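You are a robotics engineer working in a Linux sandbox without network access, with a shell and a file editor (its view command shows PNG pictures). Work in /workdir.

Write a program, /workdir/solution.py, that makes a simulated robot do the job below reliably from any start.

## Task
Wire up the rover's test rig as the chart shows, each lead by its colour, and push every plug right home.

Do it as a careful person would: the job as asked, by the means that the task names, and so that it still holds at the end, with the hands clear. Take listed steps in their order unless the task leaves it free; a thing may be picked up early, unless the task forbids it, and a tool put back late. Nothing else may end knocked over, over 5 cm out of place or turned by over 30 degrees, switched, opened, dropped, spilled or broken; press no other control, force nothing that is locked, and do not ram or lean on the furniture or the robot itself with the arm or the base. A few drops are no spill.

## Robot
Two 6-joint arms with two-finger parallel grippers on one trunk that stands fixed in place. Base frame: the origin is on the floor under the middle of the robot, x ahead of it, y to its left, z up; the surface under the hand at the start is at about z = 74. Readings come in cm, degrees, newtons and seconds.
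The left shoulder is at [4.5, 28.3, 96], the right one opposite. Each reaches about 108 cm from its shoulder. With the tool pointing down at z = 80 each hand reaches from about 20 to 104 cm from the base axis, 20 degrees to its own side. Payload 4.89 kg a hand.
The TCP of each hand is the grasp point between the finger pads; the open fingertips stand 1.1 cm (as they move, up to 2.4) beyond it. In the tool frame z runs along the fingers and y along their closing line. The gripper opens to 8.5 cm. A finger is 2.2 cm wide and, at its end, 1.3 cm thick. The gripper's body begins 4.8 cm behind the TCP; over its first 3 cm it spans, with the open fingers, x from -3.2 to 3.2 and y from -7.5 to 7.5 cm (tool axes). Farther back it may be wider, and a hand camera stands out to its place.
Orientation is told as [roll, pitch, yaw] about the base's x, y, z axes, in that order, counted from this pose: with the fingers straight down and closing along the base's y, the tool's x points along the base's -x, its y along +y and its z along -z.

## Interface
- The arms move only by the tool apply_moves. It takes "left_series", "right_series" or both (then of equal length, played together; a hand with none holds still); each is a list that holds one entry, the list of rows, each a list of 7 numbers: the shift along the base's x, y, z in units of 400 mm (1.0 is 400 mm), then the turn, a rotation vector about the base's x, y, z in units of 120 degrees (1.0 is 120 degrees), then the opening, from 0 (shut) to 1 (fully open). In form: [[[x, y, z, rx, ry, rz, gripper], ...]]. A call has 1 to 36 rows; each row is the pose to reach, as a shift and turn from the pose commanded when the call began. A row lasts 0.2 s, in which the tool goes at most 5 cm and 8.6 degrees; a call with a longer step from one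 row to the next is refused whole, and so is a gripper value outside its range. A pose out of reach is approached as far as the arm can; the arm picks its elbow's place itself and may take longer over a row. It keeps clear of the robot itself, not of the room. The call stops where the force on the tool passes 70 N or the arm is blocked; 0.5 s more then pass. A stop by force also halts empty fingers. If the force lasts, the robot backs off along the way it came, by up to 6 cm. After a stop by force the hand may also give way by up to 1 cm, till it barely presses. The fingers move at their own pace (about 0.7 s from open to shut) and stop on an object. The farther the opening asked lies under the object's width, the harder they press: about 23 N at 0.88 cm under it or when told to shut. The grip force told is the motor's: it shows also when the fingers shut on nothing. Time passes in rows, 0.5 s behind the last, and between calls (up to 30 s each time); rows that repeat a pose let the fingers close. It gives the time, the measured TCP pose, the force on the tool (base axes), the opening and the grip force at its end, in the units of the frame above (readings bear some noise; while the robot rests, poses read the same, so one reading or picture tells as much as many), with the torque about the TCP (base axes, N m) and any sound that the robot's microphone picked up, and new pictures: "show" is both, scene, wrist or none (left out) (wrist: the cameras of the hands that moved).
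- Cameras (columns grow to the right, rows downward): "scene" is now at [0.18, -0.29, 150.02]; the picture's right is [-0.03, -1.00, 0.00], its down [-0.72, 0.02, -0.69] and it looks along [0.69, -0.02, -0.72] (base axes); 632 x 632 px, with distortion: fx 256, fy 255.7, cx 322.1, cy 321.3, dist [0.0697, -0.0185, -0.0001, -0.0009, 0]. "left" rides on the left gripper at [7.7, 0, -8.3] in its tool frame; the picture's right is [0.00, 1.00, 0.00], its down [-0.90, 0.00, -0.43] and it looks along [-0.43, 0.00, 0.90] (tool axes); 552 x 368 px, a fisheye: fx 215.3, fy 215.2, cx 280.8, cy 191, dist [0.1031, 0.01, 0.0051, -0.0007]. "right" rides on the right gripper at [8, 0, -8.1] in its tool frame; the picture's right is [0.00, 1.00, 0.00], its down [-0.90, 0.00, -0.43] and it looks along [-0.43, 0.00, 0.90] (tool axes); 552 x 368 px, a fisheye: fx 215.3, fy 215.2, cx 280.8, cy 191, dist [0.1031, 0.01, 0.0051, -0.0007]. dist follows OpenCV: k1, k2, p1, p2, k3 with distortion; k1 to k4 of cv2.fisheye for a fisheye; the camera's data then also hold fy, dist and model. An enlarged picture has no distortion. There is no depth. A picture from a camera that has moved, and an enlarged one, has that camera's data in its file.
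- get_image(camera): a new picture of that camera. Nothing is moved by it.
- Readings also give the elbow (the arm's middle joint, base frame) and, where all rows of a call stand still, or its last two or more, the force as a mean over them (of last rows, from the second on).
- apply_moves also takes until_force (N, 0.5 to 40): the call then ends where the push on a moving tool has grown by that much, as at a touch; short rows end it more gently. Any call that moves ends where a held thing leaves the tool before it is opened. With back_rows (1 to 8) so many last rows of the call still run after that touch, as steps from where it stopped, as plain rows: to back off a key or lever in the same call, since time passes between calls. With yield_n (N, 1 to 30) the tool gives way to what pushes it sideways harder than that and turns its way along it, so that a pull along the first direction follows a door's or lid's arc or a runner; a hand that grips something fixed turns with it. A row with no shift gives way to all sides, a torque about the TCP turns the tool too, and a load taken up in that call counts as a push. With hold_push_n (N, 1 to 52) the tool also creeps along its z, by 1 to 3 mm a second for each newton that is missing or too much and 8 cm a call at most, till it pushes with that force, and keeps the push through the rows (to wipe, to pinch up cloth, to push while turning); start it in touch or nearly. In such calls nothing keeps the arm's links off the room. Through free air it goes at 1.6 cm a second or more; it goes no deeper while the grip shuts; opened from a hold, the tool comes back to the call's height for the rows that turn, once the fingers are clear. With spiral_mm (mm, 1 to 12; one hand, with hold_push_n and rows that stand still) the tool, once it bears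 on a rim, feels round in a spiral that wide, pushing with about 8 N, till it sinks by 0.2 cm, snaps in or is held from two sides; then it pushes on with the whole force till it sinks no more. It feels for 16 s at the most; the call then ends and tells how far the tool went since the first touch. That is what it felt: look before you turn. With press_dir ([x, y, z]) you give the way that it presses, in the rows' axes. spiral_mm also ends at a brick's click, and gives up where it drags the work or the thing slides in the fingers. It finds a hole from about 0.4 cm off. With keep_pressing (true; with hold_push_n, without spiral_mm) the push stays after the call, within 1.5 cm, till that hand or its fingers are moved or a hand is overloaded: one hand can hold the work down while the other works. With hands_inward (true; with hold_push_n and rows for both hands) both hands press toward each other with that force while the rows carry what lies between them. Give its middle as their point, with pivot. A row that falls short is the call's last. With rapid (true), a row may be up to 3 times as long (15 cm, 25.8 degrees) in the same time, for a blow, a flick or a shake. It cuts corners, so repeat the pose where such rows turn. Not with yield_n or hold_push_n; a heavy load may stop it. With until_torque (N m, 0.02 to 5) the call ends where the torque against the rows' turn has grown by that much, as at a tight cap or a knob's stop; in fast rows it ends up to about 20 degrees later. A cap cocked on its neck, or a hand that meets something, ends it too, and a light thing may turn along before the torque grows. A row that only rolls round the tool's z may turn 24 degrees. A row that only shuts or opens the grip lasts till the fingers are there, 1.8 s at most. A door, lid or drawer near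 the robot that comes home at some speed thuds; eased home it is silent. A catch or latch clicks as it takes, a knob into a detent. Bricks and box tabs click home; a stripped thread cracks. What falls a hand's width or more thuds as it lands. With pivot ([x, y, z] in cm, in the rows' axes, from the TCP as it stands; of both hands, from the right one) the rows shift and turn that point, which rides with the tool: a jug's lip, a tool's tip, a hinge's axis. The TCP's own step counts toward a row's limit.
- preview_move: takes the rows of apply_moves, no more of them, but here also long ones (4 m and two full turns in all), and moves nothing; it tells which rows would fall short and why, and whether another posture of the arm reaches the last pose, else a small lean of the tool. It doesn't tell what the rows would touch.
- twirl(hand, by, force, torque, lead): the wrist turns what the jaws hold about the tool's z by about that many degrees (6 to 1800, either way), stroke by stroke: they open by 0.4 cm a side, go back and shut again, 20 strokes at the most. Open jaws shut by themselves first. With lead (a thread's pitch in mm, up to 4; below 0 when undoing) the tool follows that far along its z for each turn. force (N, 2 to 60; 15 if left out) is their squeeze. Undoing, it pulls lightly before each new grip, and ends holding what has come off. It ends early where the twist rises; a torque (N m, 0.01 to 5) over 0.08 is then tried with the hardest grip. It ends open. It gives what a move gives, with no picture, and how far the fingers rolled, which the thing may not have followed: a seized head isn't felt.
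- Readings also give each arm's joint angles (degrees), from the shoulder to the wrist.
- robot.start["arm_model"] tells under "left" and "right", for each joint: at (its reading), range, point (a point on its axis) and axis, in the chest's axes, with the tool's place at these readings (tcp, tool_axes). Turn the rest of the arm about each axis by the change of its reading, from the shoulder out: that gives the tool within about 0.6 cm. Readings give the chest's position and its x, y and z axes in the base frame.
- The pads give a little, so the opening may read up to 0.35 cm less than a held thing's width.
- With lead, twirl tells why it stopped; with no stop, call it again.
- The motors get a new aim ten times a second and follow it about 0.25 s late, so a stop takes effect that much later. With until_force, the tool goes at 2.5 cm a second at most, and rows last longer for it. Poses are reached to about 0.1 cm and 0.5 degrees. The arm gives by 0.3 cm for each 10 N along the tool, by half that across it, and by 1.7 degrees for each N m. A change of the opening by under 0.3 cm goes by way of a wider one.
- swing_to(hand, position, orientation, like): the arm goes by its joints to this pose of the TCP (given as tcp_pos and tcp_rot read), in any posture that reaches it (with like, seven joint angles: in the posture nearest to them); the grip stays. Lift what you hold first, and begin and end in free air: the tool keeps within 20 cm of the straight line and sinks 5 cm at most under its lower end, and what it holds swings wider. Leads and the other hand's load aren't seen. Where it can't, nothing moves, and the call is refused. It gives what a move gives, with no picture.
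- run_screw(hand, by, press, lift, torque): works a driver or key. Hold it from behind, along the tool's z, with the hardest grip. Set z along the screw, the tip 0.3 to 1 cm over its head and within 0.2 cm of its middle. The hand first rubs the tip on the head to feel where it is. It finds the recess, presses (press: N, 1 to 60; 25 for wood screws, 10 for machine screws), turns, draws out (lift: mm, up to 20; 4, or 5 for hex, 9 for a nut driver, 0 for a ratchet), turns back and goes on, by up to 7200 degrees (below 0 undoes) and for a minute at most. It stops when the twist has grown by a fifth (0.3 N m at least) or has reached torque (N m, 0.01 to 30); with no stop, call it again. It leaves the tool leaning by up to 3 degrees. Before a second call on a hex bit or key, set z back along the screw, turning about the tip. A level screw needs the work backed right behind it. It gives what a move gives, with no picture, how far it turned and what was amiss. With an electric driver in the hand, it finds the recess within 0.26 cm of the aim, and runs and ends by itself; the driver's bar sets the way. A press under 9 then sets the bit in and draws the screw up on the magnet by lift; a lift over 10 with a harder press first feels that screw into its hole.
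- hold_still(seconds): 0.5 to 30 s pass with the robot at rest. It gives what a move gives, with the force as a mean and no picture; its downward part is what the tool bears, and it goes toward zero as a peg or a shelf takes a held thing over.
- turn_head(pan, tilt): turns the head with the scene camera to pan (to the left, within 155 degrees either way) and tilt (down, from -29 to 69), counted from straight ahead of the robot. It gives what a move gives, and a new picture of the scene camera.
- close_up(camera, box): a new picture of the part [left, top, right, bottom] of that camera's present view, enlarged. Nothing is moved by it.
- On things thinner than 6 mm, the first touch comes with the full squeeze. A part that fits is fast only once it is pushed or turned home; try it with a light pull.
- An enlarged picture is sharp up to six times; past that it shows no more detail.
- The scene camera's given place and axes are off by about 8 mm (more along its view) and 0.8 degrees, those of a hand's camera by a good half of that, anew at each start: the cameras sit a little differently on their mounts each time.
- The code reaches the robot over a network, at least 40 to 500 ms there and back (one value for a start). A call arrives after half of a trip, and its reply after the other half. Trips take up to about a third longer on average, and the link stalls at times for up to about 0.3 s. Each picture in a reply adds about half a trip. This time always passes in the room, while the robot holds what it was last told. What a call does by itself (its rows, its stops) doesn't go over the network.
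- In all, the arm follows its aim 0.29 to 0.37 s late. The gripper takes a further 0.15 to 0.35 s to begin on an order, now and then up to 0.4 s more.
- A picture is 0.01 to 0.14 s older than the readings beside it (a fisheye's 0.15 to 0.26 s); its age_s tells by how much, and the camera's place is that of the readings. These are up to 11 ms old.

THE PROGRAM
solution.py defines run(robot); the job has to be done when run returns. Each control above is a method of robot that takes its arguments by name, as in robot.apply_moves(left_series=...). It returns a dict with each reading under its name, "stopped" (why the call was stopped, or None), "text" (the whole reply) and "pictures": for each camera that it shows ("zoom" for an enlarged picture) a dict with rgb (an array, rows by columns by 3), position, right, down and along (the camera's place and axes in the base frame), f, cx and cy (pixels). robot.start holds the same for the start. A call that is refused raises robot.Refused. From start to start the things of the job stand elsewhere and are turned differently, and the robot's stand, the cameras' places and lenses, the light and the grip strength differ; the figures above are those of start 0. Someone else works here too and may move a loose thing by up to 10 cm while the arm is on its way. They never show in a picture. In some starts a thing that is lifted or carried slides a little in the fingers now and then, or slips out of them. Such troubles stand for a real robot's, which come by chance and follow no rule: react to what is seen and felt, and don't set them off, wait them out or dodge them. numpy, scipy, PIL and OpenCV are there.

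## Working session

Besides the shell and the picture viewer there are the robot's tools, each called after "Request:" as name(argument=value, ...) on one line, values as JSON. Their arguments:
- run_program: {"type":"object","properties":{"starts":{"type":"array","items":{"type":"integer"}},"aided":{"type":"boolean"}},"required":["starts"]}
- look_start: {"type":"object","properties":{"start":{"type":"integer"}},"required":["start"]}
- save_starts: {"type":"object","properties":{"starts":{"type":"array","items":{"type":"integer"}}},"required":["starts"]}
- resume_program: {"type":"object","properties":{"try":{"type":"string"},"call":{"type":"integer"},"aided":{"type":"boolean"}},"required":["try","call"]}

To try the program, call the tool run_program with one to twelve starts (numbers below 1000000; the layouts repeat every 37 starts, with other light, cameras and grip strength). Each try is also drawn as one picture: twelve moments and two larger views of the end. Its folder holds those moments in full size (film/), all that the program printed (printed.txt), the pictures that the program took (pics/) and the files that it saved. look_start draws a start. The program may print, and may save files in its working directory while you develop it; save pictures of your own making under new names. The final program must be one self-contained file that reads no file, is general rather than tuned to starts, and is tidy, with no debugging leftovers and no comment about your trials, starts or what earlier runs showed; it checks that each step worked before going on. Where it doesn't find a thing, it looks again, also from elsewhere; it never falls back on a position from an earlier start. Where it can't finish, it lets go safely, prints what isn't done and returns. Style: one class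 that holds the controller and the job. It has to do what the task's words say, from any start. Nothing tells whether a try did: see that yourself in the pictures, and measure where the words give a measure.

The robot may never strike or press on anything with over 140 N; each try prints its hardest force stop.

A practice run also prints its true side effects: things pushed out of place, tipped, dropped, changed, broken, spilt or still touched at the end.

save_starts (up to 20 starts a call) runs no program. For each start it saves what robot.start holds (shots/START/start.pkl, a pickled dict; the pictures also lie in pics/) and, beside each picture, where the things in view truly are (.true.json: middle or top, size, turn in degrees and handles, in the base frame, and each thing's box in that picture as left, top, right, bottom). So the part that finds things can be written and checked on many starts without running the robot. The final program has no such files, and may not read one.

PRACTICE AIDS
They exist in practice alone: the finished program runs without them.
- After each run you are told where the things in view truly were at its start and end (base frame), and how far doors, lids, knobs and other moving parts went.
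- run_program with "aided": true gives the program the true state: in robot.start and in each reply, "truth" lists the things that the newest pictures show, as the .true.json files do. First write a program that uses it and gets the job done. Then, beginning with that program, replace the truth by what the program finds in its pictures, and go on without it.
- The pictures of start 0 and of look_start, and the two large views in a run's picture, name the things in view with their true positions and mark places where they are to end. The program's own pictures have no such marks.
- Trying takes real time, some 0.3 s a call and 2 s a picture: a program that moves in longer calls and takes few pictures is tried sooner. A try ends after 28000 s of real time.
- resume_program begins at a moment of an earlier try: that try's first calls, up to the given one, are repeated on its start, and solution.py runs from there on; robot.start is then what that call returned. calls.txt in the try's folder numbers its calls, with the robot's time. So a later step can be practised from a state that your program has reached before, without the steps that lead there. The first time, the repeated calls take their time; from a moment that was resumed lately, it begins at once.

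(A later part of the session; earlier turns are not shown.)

View /workdir/dev/o.png

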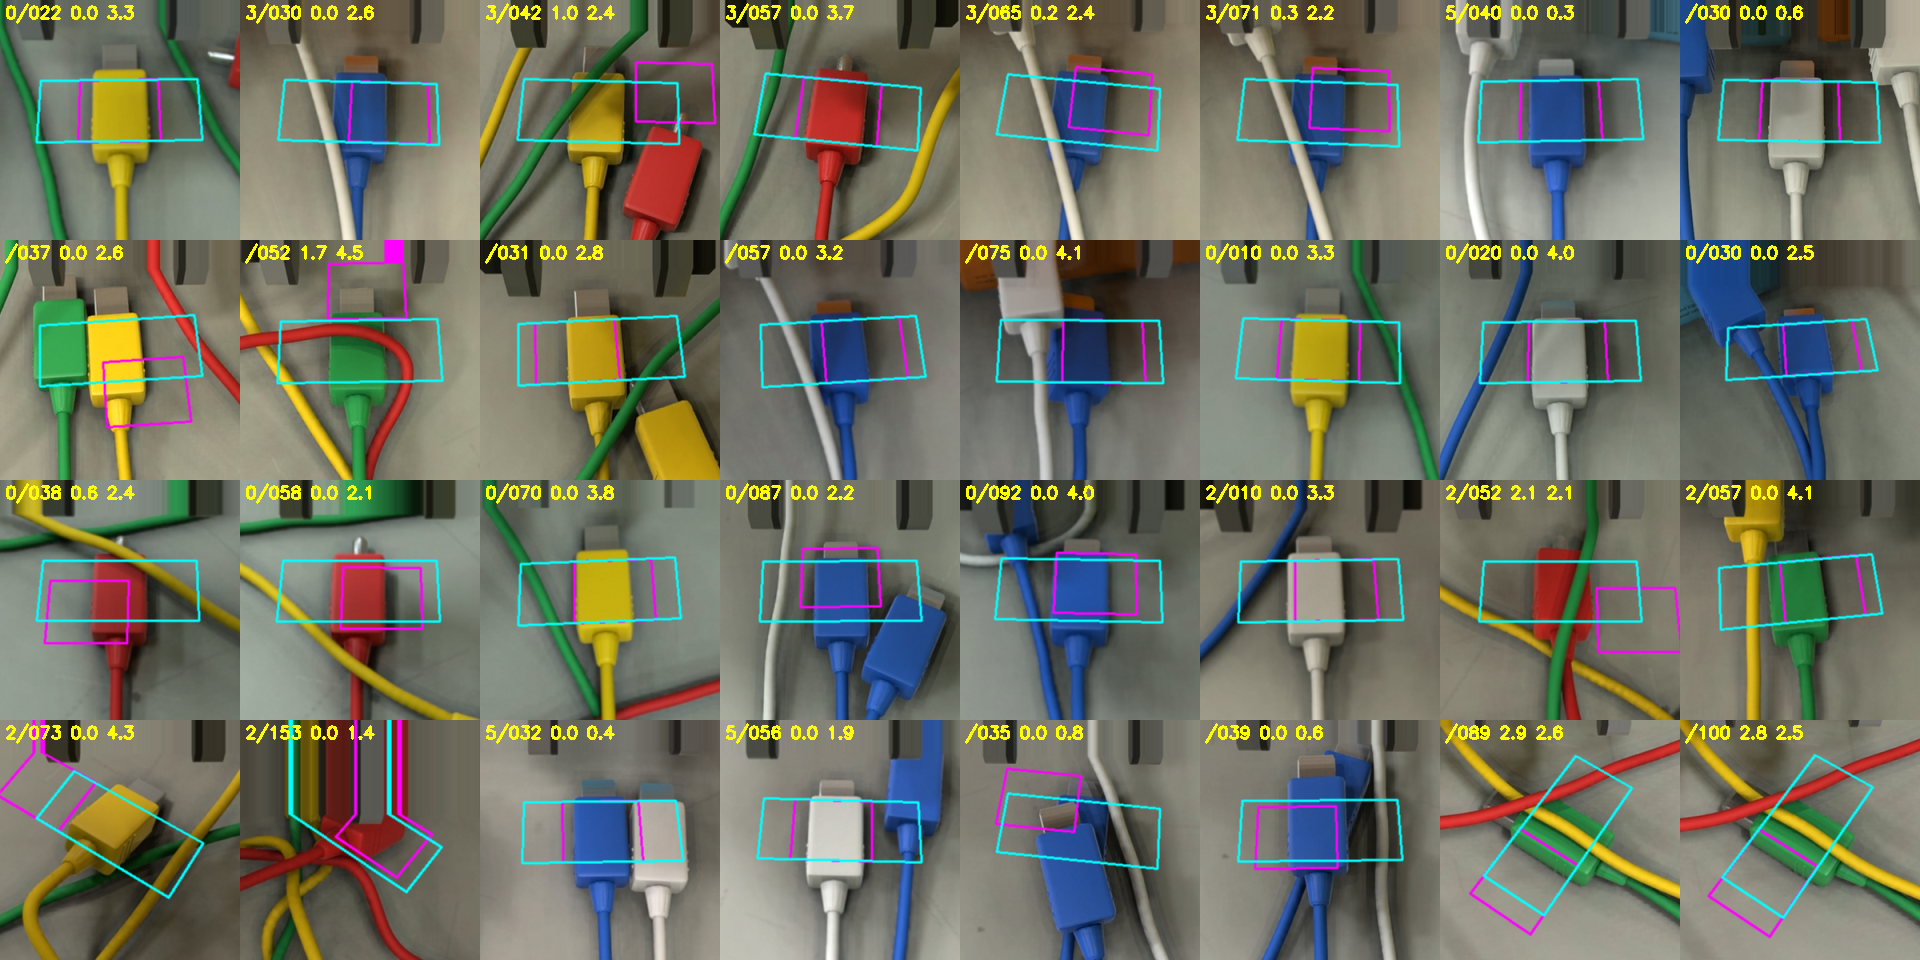

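```bash
cd /workdir/dev; wc -l head.py see.py job.py dbg.py; cat mk.sh; cat head.py; cat see.py
```

```text
  114 head.py
  297 see.py
  551 job.py
  105 dbg.py
 1067 total
#!/bin/bash
cd /workdir/dev
cat head.py see.py job.py > clean.py
if [ "$1" = clean ]; then cp clean.py ../solution.py; else cat clean.py dbg.py > ../solution.py; fi
python3 -m pyflakes clean.py 2>/dev/null; python3 -c "import ast;ast.parse(open('../solution.py').read())"; awk 'length>125{print FILENAME": "FNR}' clean.py
import cv2
import numpy as np
from scipy.ndimage import percentile_filter
from scipy.optimize import least_squares
from scipy.spatial.transform import Rotation

# Lengths are in cm, angles in degrees, forces in N. The work is planned in the rig's frame: its origin lies on the
# table under the controller's middle socket, x points into the rig's face, y to the left and z up.
TABLE_Z = 74.0
SOCKET_Z = 2.9
SOCKETS = {'GPS unit': 22.5, 'CAMERA unit': 14.5, 'GPS': 7.6, 'CAM': 3.8, 'RADIO': 0.0, 'DRIVE': -3.8, 'POWER': -7.6,
           'RADIO unit': -14.5, 'DRIVER unit': -22.5, '12 V unit': -30.5}
CHART = {'white': ('GPS unit', 'GPS'), 'blue': ('CAMERA unit', 'CAM'), 'yellow': ('RADIO', 'RADIO unit'),
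         'green': ('DRIVE', 'DRIVER unit'), 'red': ('POWER', '12 V unit')}
LEAD = {socket: colour for colour, pair in CHART.items() for socket in pair}
PARTNER = {one: other for pair in CHART.values() for one, other in (pair, pair[::-1])}
PAINT = {'red': (0, 18, 0.49), 'yellow': (52, 16, 0.57), 'green': (136, 35, 0.4), 'blue': (223, 20, 0.44)}
MOUTH = {'white': (1.3, 0.55), 'blue': (1.3, 0.55), 'yellow': (1.3, 0.9), 'green': (1.3, 0.9), 'red': (0.68, 0.68)}
TIP = {'white': 0.9, 'blue': 0.9, 'yellow': 1.3, 'green': 1.3, 'red': 1.0}
BODY = np.array([1.5, 0.9, 0.65])  # half the size of a plug's body
REACH = 90.3  # of a wrist from its arm's first axis, with the hand low over the table
WRIST = 24.2  # from the TCP back to the wrist
OPEN = 2.6  # the opening that goes round a plug and fits between two seated ones
SIDE = {'left': 1, 'right': -1}
AHEAD, LEFT, UP = np.eye(3)
DOWNWARD = np.diag([-1.0, 1.0, -1.0])
CORNERS = np.array([[x, y, z] for x in (-1, 1) for y in (-1, 1) for z in (-1, 1)], float)


def turn(roll=0.0, pitch=0.0, yaw=0.0):
    return Rotation.from_euler('xyz', [roll, pitch, yaw], degrees=True).as_matrix()


def ramp(value, low, high):
    return np.clip((value - low) / (high - low), 0, 1)


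def points(x, y, z):
    return np.stack(np.broadcast_arrays(x, y, z), -1).astype(float)


def mouth(socket):
    return np.array([0.0, SOCKETS[socket], SOCKET_Z])


def seat(socket):
    """Where the middle of a plug's body is when the plug is home."""
    return mouth(socket) - BODY[0] * AHEAD


def tool_axes(yaw=0.0, lean=0.0):
    """A hand's axes with the fingers down, turned by a yaw and with their tips leaning ahead."""
    return turn(pitch=-lean, yaw=yaw) @ DOWNWARD


def tips_at(place, axes, height):
    """Where the TCP is when the fingers point through a place and their tips are so high above the table."""
    tcp = height - 2.38 * axes[2, 2] + 1.1 * abs(axes[2, 0])
    return place + axes[:, 2] * (tcp - place[2]) / axes[2, 2]


def facing(yaw):
    """The yaw of a hand that grasps a thing lying at this yaw, with its camera away from the rig."""
    return yaw if abs(yaw) <= 100 else yaw - np.copysign(180, yaw)


def project(view, places):
    """The pixels at which points appear in a view."""
    local = (np.asarray(places, float) - view['position']) @ view['axes'].T
    depth = np.maximum(local[..., 2], 1e-3)
    x, y = local[..., 0] / depth, local[..., 1] / depth
    k = view.get('dist')
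    if k is not None:
        r = np.hypot(x, y) + 1e-9
        if view.get('model') == 'fisheye':
            a = np.arctan(r)
            gain = a * (1 + k[0] * a**2 + k[1] * a**4 + k[2] * a**6 + k[3] * a**8) / r
        else:
            r = np.minimum(r, 2.0)
            gain = 1 + k[0] * r**2 + k[1] * r**4 + k[4] * r**6
        x, y = x * gain, y * gain
    return np.stack([x * view['f'] + view['cx'], y * view.get('fy', view['f']) + view['cy']], -1)


def sample(image, pixels):
    pixels = np.asarray(pixels, np.float32)
    return cv2.remap(image, pixels[..., 0], pixels[..., 1], cv2.INTER_LINEAR, borderMode=cv2.BORDER_REPLICATE)


def inside(view, pixels, margin=0):
    size = np.array(view['rgb'].shape[1::-1])
    return ((pixels >= margin) & (pixels <= size - 1 - margin)).all(-1)


def remount(view, error):
    """The view with its camera shifted and turned in its own axes."""
    return dict(view, position=view['position'] + error[:3] @ view['axes'],
                axes=Rotation.from_rotvec(error[3:], degrees=True).as_matrix() @ view['axes'])


def from_rig(view, rig):
    """A base-frame view told in the frame of a rig at (x, y, z, yaw)."""
    axes = turn(yaw=rig[3])
    return dict(view, position=(view['position'] - rig[:3]) @ axes, axes=view['axes'] @ axes)


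def peak(score):
    """Row and column of a map's highest value, to a fraction of a cell; None if it lies on the rim."""
    i, j = np.unravel_index(np.argmax(score), score.shape)
    if not (0 < i < score.shape[0] - 1 and 0 < j < score.shape[1] - 1):
        return None
    lines = np.array([score[i - 1:i + 2, j], score[i, j - 1:j + 2]])
    return [i, j] + 0.5 * (lines[:, 0] - lines[:, 2]) / np.minimum(lines @ [1, -2, 1], -1e-9)


def hsv(rgb, grey):
    """Hue, saturation and brightness in a light in which the table, of the given colour, is neutral and 1 bright."""
    return cv2.split(cv2.cvtColor(((rgb + 2.0) / grey).astype(np.float32), cv2.COLOR_RGB2HSV))


def paint(hue, saturation, value, colour):
    """How surely each pixel shows a coloured lead."""
    middle, spread, half = PAINT[colour]
    return (ramp(abs((hue - middle + 180) % 360 - 180), spread, 0.65 * spread)
            * ramp(saturation, half - 0.16, half + 0.16) * ramp(value, 0.12, 0.25)).astype(np.float32)


def disc(radius):
    return cv2.getStructuringElement(cv2.MORPH_ELLIPSE, (2 * int(radius + 0.5) + 1,) * 2)


def plan_view(view, low, high, cell):
    """The table between two corners as seen from above, with maps of each lead and of its cable alone."""
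    low = np.asarray(low, float)
    grid = points(np.arange(low[0], high[0], cell)[:, None], np.arange(low[1], high[1], cell), BODY[2])
    pixels = project(view, np.minimum(grid, [-0.8, np.inf, np.inf]))
    rgb = sample(view['rgb'], pixels)
    seen = inside(view, pixels) & (grid[..., 0] < -0.8)
    grey = np.median(rgb[seen] if seen.any() else rgb[0], axis=0) + 2.0
    hue, saturation, value = hsv(rgb, grey)
    tint = {colour: paint(hue, saturation, value, colour) * seen for colour in PAINT}
    table = cv2.resize(np.where((saturation < 0.25) & (value > 0.5), value, 1).astype(np.float32), None,
                       fx=cell / 0.25, fy=cell / 0.25, interpolation=cv2.INTER_AREA)
    level = np.maximum(percentile_filter(table, 55, 25), cv2.morphologyEx(table, cv2.MORPH_OPEN, disc(6)))
    pale = ramp(saturation, 0.28, 0.16) * seen
    bright = value / cv2.resize(level, value.shape[::-1])
    tint['white'] = (pale * ramp(bright, 1.05, 1.25)).astype(np.float32)
    thin = lambda image: cv2.morphologyEx(image, cv2.MORPH_TOPHAT, disc(0.4 / cell))
    cable = {colour: thin(tint[colour]) for colour in PAINT}
    cable['white'] = (pale * ramp(bright, 0.95, 1.1) * ramp(thin(bright), 0.12, 0.28)).astype(np.float32)
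    return dict(tint=tint, cable=cable, seen=seen, grid=grid, low=low, cell=cell, grey=grey, eye=view['position'])


def cell_of(plan, places):
    """Row and column at which points show in a plan view."""
    rays = np.asarray(places, float) - plan['eye']
    flat = plan['eye'] + rays * (BODY[2] - plan['eye'][2]) / rays[..., 2:]
    return (flat[..., :2] - plan['low']) / plan['cell']


def read(plan, image, places):
    """What one of a plan view's maps holds at these points."""
    cells = cell_of(plan, places)[..., ::-1]
    return sample(image.astype(np.float32), cells.reshape(-1, cells.shape[-2], 2)).reshape(cells.shape[:-1])


def zone(along, across, height, step=0.1):
    """Points that fill a level rectangle."""
    return points(np.arange(along[0], along[1] + 0.01, step)[:, None], np.arange(across[0], across[1] + 0.01, step),
                  height).reshape(-1, 3)


def put(shape, place, yaw):
    """Points turned by a yaw and set over a place on the table."""
    return shape @ turn(yaw=yaw).T + np.asarray(place) * [1, 1, 0]


def plug_masks(plan, place, yaw, origin, size):
    """Where a lying plug's body, strain relief, first piece of cable and top show in a part of a plan view."""
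    angles = np.arange(12) * np.pi / 6
    ring = lambda x, r, z=0.0: points(x, r * np.cos(angles), z + r * np.sin(angles))
    body = np.vstack([CORNERS * (BODY - 0.1 * (1 - axis)) for axis in np.eye(3)])
    parts = (body, np.vstack([ring(-1.5, 0.42), ring(-2.5, 0.3)]), np.vstack([ring(-2.5, 0.19), ring(-3.6, 0.19, -0.1)]),
             body[body[:, 2] > 0])
    masks = np.zeros((4, *size), np.uint8)
    for mask, part in zip(masks, parts):
        corners = cell_of(plan, put(part + BODY * UP, place, yaw)) - origin
        cv2.fillConvexPoly(mask, cv2.convexHull(np.int32(np.round(corners[:, ::-1] * 16))), 1, shift=4)
    return masks


def match_plug(plan, tint, colour, around, reach, yaws):
    """The lying plug that best explains a colour's map near a place."""
    cell = plan['cell']
    pad, span = int(4.2 / cell), int(reach / cell)
    middle = cell_of(plan, around)
    patch = cv2.getRectSubPix(tint, (2 * (pad + span) + 1,) * 2, tuple(middle[::-1]))
    best = dict(score=-np.inf)
    for yaw in yaws:
        masks = plug_masks(plan, around, yaw, middle - pad, (2 * pad + 1,) * 2)
        body, whole = masks[3 if colour == 'white' else 0], masks.max(0)  # white sides are as dull as the table
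        tail, ring = whole - masks[0], cv2.dilate(masks[:2].max(0), disc(0.4 / cell)) * (1 - whole)
        kernel = 0.75 * body / body.sum() + 0.25 * tail / max(tail.sum(), 1) - 0.7 * ring / ring.sum()
        score = cv2.matchTemplate(patch, kernel.astype(np.float32), cv2.TM_CCORR)
        if score.max() > best['score']:
            top = np.array(np.unravel_index(np.argmax(score), score.shape))
            best = dict(score=float(score.max()), colour=colour, yaw=(yaw + 180.0) % 360 - 180,
                        place=around + points(*(top - span) * cell, 0))
    return best


def find_plugs(plan, colour):
    """The loose plugs of one colour in a plan view, the surest first."""
    tint, tried, found = plan['tint'][colour].copy(), np.ones(plan['seen'].shape, np.uint8), []
    while len(found) < 2 and np.count_nonzero(tried == 0) * plan['cell']**2 < 25:
        blobs = cv2.blur(tint, (int(1.7 / plan['cell']) | 1,) * 2) * tried
        i, j = np.unravel_index(np.argmax(blobs), blobs.shape)
        if blobs[i, j] < 0.4:
            break
        cv2.circle(tried, (int(j), int(i)), int(1.1 / plan['cell']), 0, -1)
        plug = match_plug(plan, tint, colour, plan['grid'][i, j], 1.3, range(0, 360, 12))
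        plug = match_plug(plan, tint, colour, plug['place'], 0.4, plug['yaw'] + np.arange(-9, 10, 3))
        if plug['score'] > 0.42:
            found.append(plug)
            tint *= 1 - plug_masks(plan, plug['place'], plug['yaw'], 0, tint.shape).max(0)
    return sorted(found, key=lambda plug: -plug['score'])


def plug_edges():
    """Points on a plug's outline as seen from behind and above: core point, direction, outward side and radius."""
    r = 0.13
    x, y, z = BODY - r
    edges = [[x, v, z, *LEFT, 1, 0, 1, r] for v in np.linspace(-0.7, 0.7, 12)]
    for side in (-1, 1):
        edges += [[u, side * y, z, *AHEAD, 0, side, 0, r] for u in np.linspace(-1.3, 1.3, 7)]
        edges += [[-x, side * y, w, *UP, 0, side, 0, r] for w in np.linspace(-0.45, 0.45, 4)]
        edges += [[-x, side * v, -z, *LEFT, -1, 0, -1, r] for v in np.linspace(0.5, 0.75, 5)]
        edges += [[-1.5 - u, 0, 0, *AHEAD, 0, side, 0, 0.42 - 0.12 * u] for u in np.linspace(0.45, 0.95, 5)]
        edges += [[-2.5, side * v, -np.sqrt(0.09 - v * v), *LEFT, -1, 0, -1, 0] for v in (0.23, 0.25)]
    return np.array(edges, float)


def edge_image(view, colour, grey):
    """Each pixel's brightness and how surely it has a lead's colour."""
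    rgb = cv2.GaussianBlur(view['rgb'].astype(np.float32), (0, 0), 1.0)
    hue, saturation, value = hsv(rgb, grey)
    own = ramp(saturation, 0.45, 0.25) if colour == 'white' else paint(hue, saturation, value, colour)
    return np.dstack([np.log(rgb @ [0.3, 0.55, 0.15] + 4), own]).astype(np.float32)


def outline_fit(view, image, colour, places, axes):
    """For many poses of a plug, how much of its outline lies on edges of the picture."""
    edges = plug_edges()
    core, along, outward = (edges[:, k:k + 3] @ axes.transpose(0, 2, 1) for k in (0, 3, 6))
    core = core + places[:, None]
    normal = np.cross(along, core - view['position'])
    normal *= (np.sign((normal * outward).sum(-1)) / np.linalg.norm(normal, axis=-1))[..., None]
    rim = project(view, core + normal * edges[:, 9:])
    slope = project(view, core + normal * (edges[:, 9:] + 0.1)) - rim
    deep, within, without, far = (sample(image, rim + share * slope) for share in (-1, -0.25, 0.25, 1))
    step = np.tanh(abs(within - without)[..., 0] / 0.16)
    contrast = step if colour == 'white' else (deep - far)[..., 1]
    return (deep[..., 1] * (0.6 * step + 0.4 * contrast)).mean(1)


def fit_plug(view, colour, grey, place, axes, spread, pivot=0.0):
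    """Refine a plug's pose on a picture. spread tells how far it may be off: along its own axes, then about them,
    turning round a pivot so far ahead of its middle."""
    image = edge_image(view, colour, grey)
    random = np.random.default_rng(0)
    free = np.array(spread) > 0
    count = 60 * 2**free.sum()
    pool = np.vstack([np.zeros(6), random.normal(size=(5 * count, 6)) * random.uniform(0.15, 1.2, (5 * count, 1))])
    for scale in (0.3, 0.2, 0.12, 0.07, 0.04, 0.02, 0):
        change = pool * spread
        turned = axes @ Rotation.from_rotvec(change[:, 3:], degrees=True).as_matrix()
        places = place + change[:, :3] @ axes.T + pivot * (axes[:, 0] - turned[:, :, 0])
        fit = outline_fit(view, image, colour, places, turned)
        order = np.argsort(0.03 * np.log1p(4 * (pool[:, free]**2).sum(1)) - fit)
        best = pool[order[:1 + int(0.1 * count * scale)]]
        pool = np.vstack([best, best[random.integers(len(best), size=count)] + scale * random.normal(size=(count, 6))])
    return dict(place=places[order[0]], axes=turned[order[0]], change=change[order[0]], fit=float(fit[order[0]]))


def socket_response(view, socket, reach, cell):
    """How well a socket's outline fits at each place of the face around the expected one."""
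    half = np.array(MOUTH[LEAD[socket]]) / 2
    pad, span = int(0.85 / cell), int(reach / cell)
    u, v = np.meshgrid(*[np.arange(-pad, pad + 1) * cell] * 2)
    depth = np.hypot(u, v) - half[0] if half[0] == half[1] else np.maximum(abs(u) - half[0], abs(v) - half[1])
    kernel = depth * np.exp(-0.5 * (depth / max(0.04, 1.2 * cell))**2)
    kernel /= np.where(kernel > 0, kernel[kernel > 0].sum(), -kernel[kernel < 0].sum())
    steps = np.arange(-pad - span, pad + span + 1) * cell
    pixels = project(view, mouth(socket) + points(0, steps, steps[:, None]))
    face = np.log(sample(view['rgb'], pixels).astype(np.float32) @ np.float32([0.3, 0.55, 0.15]) + 8)
    return cv2.matchTemplate(face, kernel.astype(np.float32), cv2.TM_CCORR)


def find_socket(view, socket, reach, least=0.25):
    """Where a view shows an empty socket's middle, or None."""
    cell = 0.02
    score = socket_response(view, socket, reach, cell)
    top = peak(score)
    if top is None or score.max() < least:
        return None
    up, along = (top - len(score) // 2) * cell
    return mouth(socket) + [0, along, up]


def find_sockets(view, reach, least):
    """The pixels of the sockets in a view whose camera may be off by so much."""
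    shown = [socket for socket in SOCKETS if inside(view, project(view, mouth(socket)), 25)]
    cell, best = 0.06, (0.0, view)
    for depth in np.arange(-reach, reach + 0.1, 0.4) if shown else []:
        moved = dict(view, position=view['position'] + depth * AHEAD)
        score = cv2.blur(sum(np.clip(cv2.dilate(socket_response(moved, socket, reach, cell), np.ones((3, 3))), 0, 0.6)
                             for socket in shown), (3, 3))
        if score.max() > best[0]:
            up, along = (np.array(np.unravel_index(np.argmax(score), score.shape)) - len(score) // 2) * cell
            best = (score.max(), dict(view, position=moved['position'] - [0, along, up]))
    found = {socket: find_socket(best[1], socket, 0.3, least) for socket in shown}
    return {socket: project(best[1], place) for socket, place in found.items() if place is not None}


def spot_rig(view):
    """The rig's rough pose (x, y, z, yaw) from its orange controller and azure camera unit, or None."""
    cell, best = 0.5, (1.5, None)

    def mean(image, x0, x1, y0, y1):
        blurred = cv2.blur(image.astype(np.float32), (int((y1 - y0) / cell), int((x1 - x0) / cell)))
        return np.roll(blurred, (-round((x0 + x1) / 2 / cell), -round((y0 + y1) / 2 / cell)), (0, 1))

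    for yaw in range(-24, 25, 3):
        grid = points(np.arange(50, 125, cell)[:, None], np.arange(-60, 60, cell), TABLE_Z) @ turn(yaw=yaw).T
        r, g, b = np.moveaxis(sample(view['rgb'], project(view, grid)).astype(np.float32) + 6, -1, 0)
        orange = ramp(np.log(r / b), 0.6, 1.0) * (r > 1.25 * g) * (g > 1.15 * b)
        azure = ramp(np.log(b / r), 0.1, 0.35)
        score = (mean(orange, 0, 2, -10, 10) + mean(orange, 0, 7, -10, 10) - mean(orange, -2, 0, -10, 10)
                 - mean(orange, 0, 4, -13, -10) - mean(orange, 0, 4, 10, 13) + mean(azure, 0, 5, 11.5, 17.5))
        if score.max() > best[0]:
            best = (score.max(), np.r_[grid[np.unravel_index(np.argmax(score), score.shape)], yaw])
    return best[1]


def around(plan, plug, maps):
    """Maps of the leads in a plan view, with a loose plug itself taken out."""
    body = cv2.dilate(plug_masks(plan, plug['place'], plug['yaw'], 0, plan['seen'].shape).max(0), disc(0.2 / plan['cell']))
    return {colour: image * (1 - body) if colour == plug['colour'] else image for colour, image in plan[maps].items()}


def cables_at(plan, plug):
    """For each lead, how many cm of its cable lie on a plug, and how many where the fingers come down."""
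    area = lambda image, shape: read(plan, image, put(shape, plug['place'], plug['yaw'])).sum() * 0.01 / 0.38
    top, side = zone((-1.3, 1.3), (-0.7, 0.7), 1.35), zone((-1.4, 2.0), (1.1, 2.8), 0.9)
    return {colour: np.array([area(cable, top), area(cable, side) + area(cable, side * [1, -1, 1])])
            for colour, cable in around(plan, plug, 'cable').items()}


def way_in(plan, plug, spurn):
    """The nearest place, in a plug's own axes, where shut fingers can come down to its top without meeting a lead."""
    leads = [*around(plan, plug, 'cable').values(), *(around(plan, plug, 'tint')[colour] for colour in PAINT)]
    offsets = zone((-1.5, 2.5), (-3, 3), 0, 0.25)
    fingers = put(offsets[:, None] + zone((-1.4, 1.4), (-1.6, 1.6), 1.7), plug['place'], plug['yaw'])
    cost = (read(plan, np.max(leads, axis=0), fingers).mean(1) + 0.008 * np.linalg.norm(offsets, axis=1)
            + 0.008 * np.maximum(-offsets[:, 0], 0) + ramp(fingers[..., 0].max(1), -0.6, 0))
    return offsets[np.argmin(cost + 0.01 * offsets @ spurn)]


def trace_cable(plan, plug):
    """Points half a cm apart along a loose plug's cable, each with the yaw that leads back to the plug."""
    own = plan['tint'][plug['colour']]
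    hidden = np.max([tint for colour, tint in plan['tint'].items() if colour != plug['colour']], axis=0)
    image = np.maximum(cv2.blur(own, (int(0.3 / plan['cell']) | 1,) * 2), 0.4 * hidden)
    courses = [(0.0, [(put(np.array([-2.5, 0, 0.65]), plug['place'], plug['yaw']), plug['yaw'])])]
    bends = np.arange(-18, 19, 3)
    for step in range(18):
        longer = []
        for score, course in courses:
            place, yaw = course[-1]
            angles = np.radians(yaw + bends)
            ends = points(place[0] - 0.5 * np.cos(angles), place[1] - 0.5 * np.sin(angles), max(0.2, 0.6 - 0.05 * step))
            gains = read(plan, image, ends) - (bends / 30)**2
            longer += [(score + gain, course + [(end, yaw + bend)]) for gain, end, bend in zip(gains, ends, bends)]
        courses = sorted(longer, key=lambda entry: -entry[0])[:25]
    return courses[0][1]


def chance_of_cover(place, yaw, socket, drift):
    """How likely the plug in a socket and its cable, which drifts aside by so much within 16 cm of the face, get in
    the way of grasping a plug that lies at this place and yaw."""
    back = np.arange(0, 20, 0.5)
    course = points(-back, SOCKETS[socket] + drift * np.interp(back, [5, 8, 10, 16, 20], [0, 0.12, 0.28, 1, 1.5]), 0)
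    local = abs((course - np.asarray(place)[..., None, :]) @ turn(yaw=yaw))
    clear = np.maximum(local[..., 0] - 1.8, local[..., 1] - np.interp(back, [3, 4.5, 8, 14], [3.3, 2.6, 2.2, 1.3]))
    return np.max(0.5 - 0.5 * np.tanh(clear / np.interp(back, [6, 10, 16], [0.6, 1.2, 3])), axis=-1)


def room_at_face(place, yaw):
    """How far the fingers stay from the rig when they grasp a plug at this place and yaw."""
    return -place[0] - 1.6 * abs(np.cos(np.radians(yaw))) - 4.4 * abs(np.sin(np.radians(yaw)))


def distance(plug, other):
    return np.linalg.norm(plug['place'] - other['place'])


def crowds(other, plug):
    """Whether another plug lies where the fingers have to go."""
    outline = put(zone((-2.0, 2.0), (-0.8, 0.8), 0, 0.4), other['place'], other['yaw'])
    local = abs((outline - plug['place']) @ turn(yaw=plug['yaw']))
    return np.any((local[:, 0] < 1.2) & (local[:, 1] < 2.6))
```

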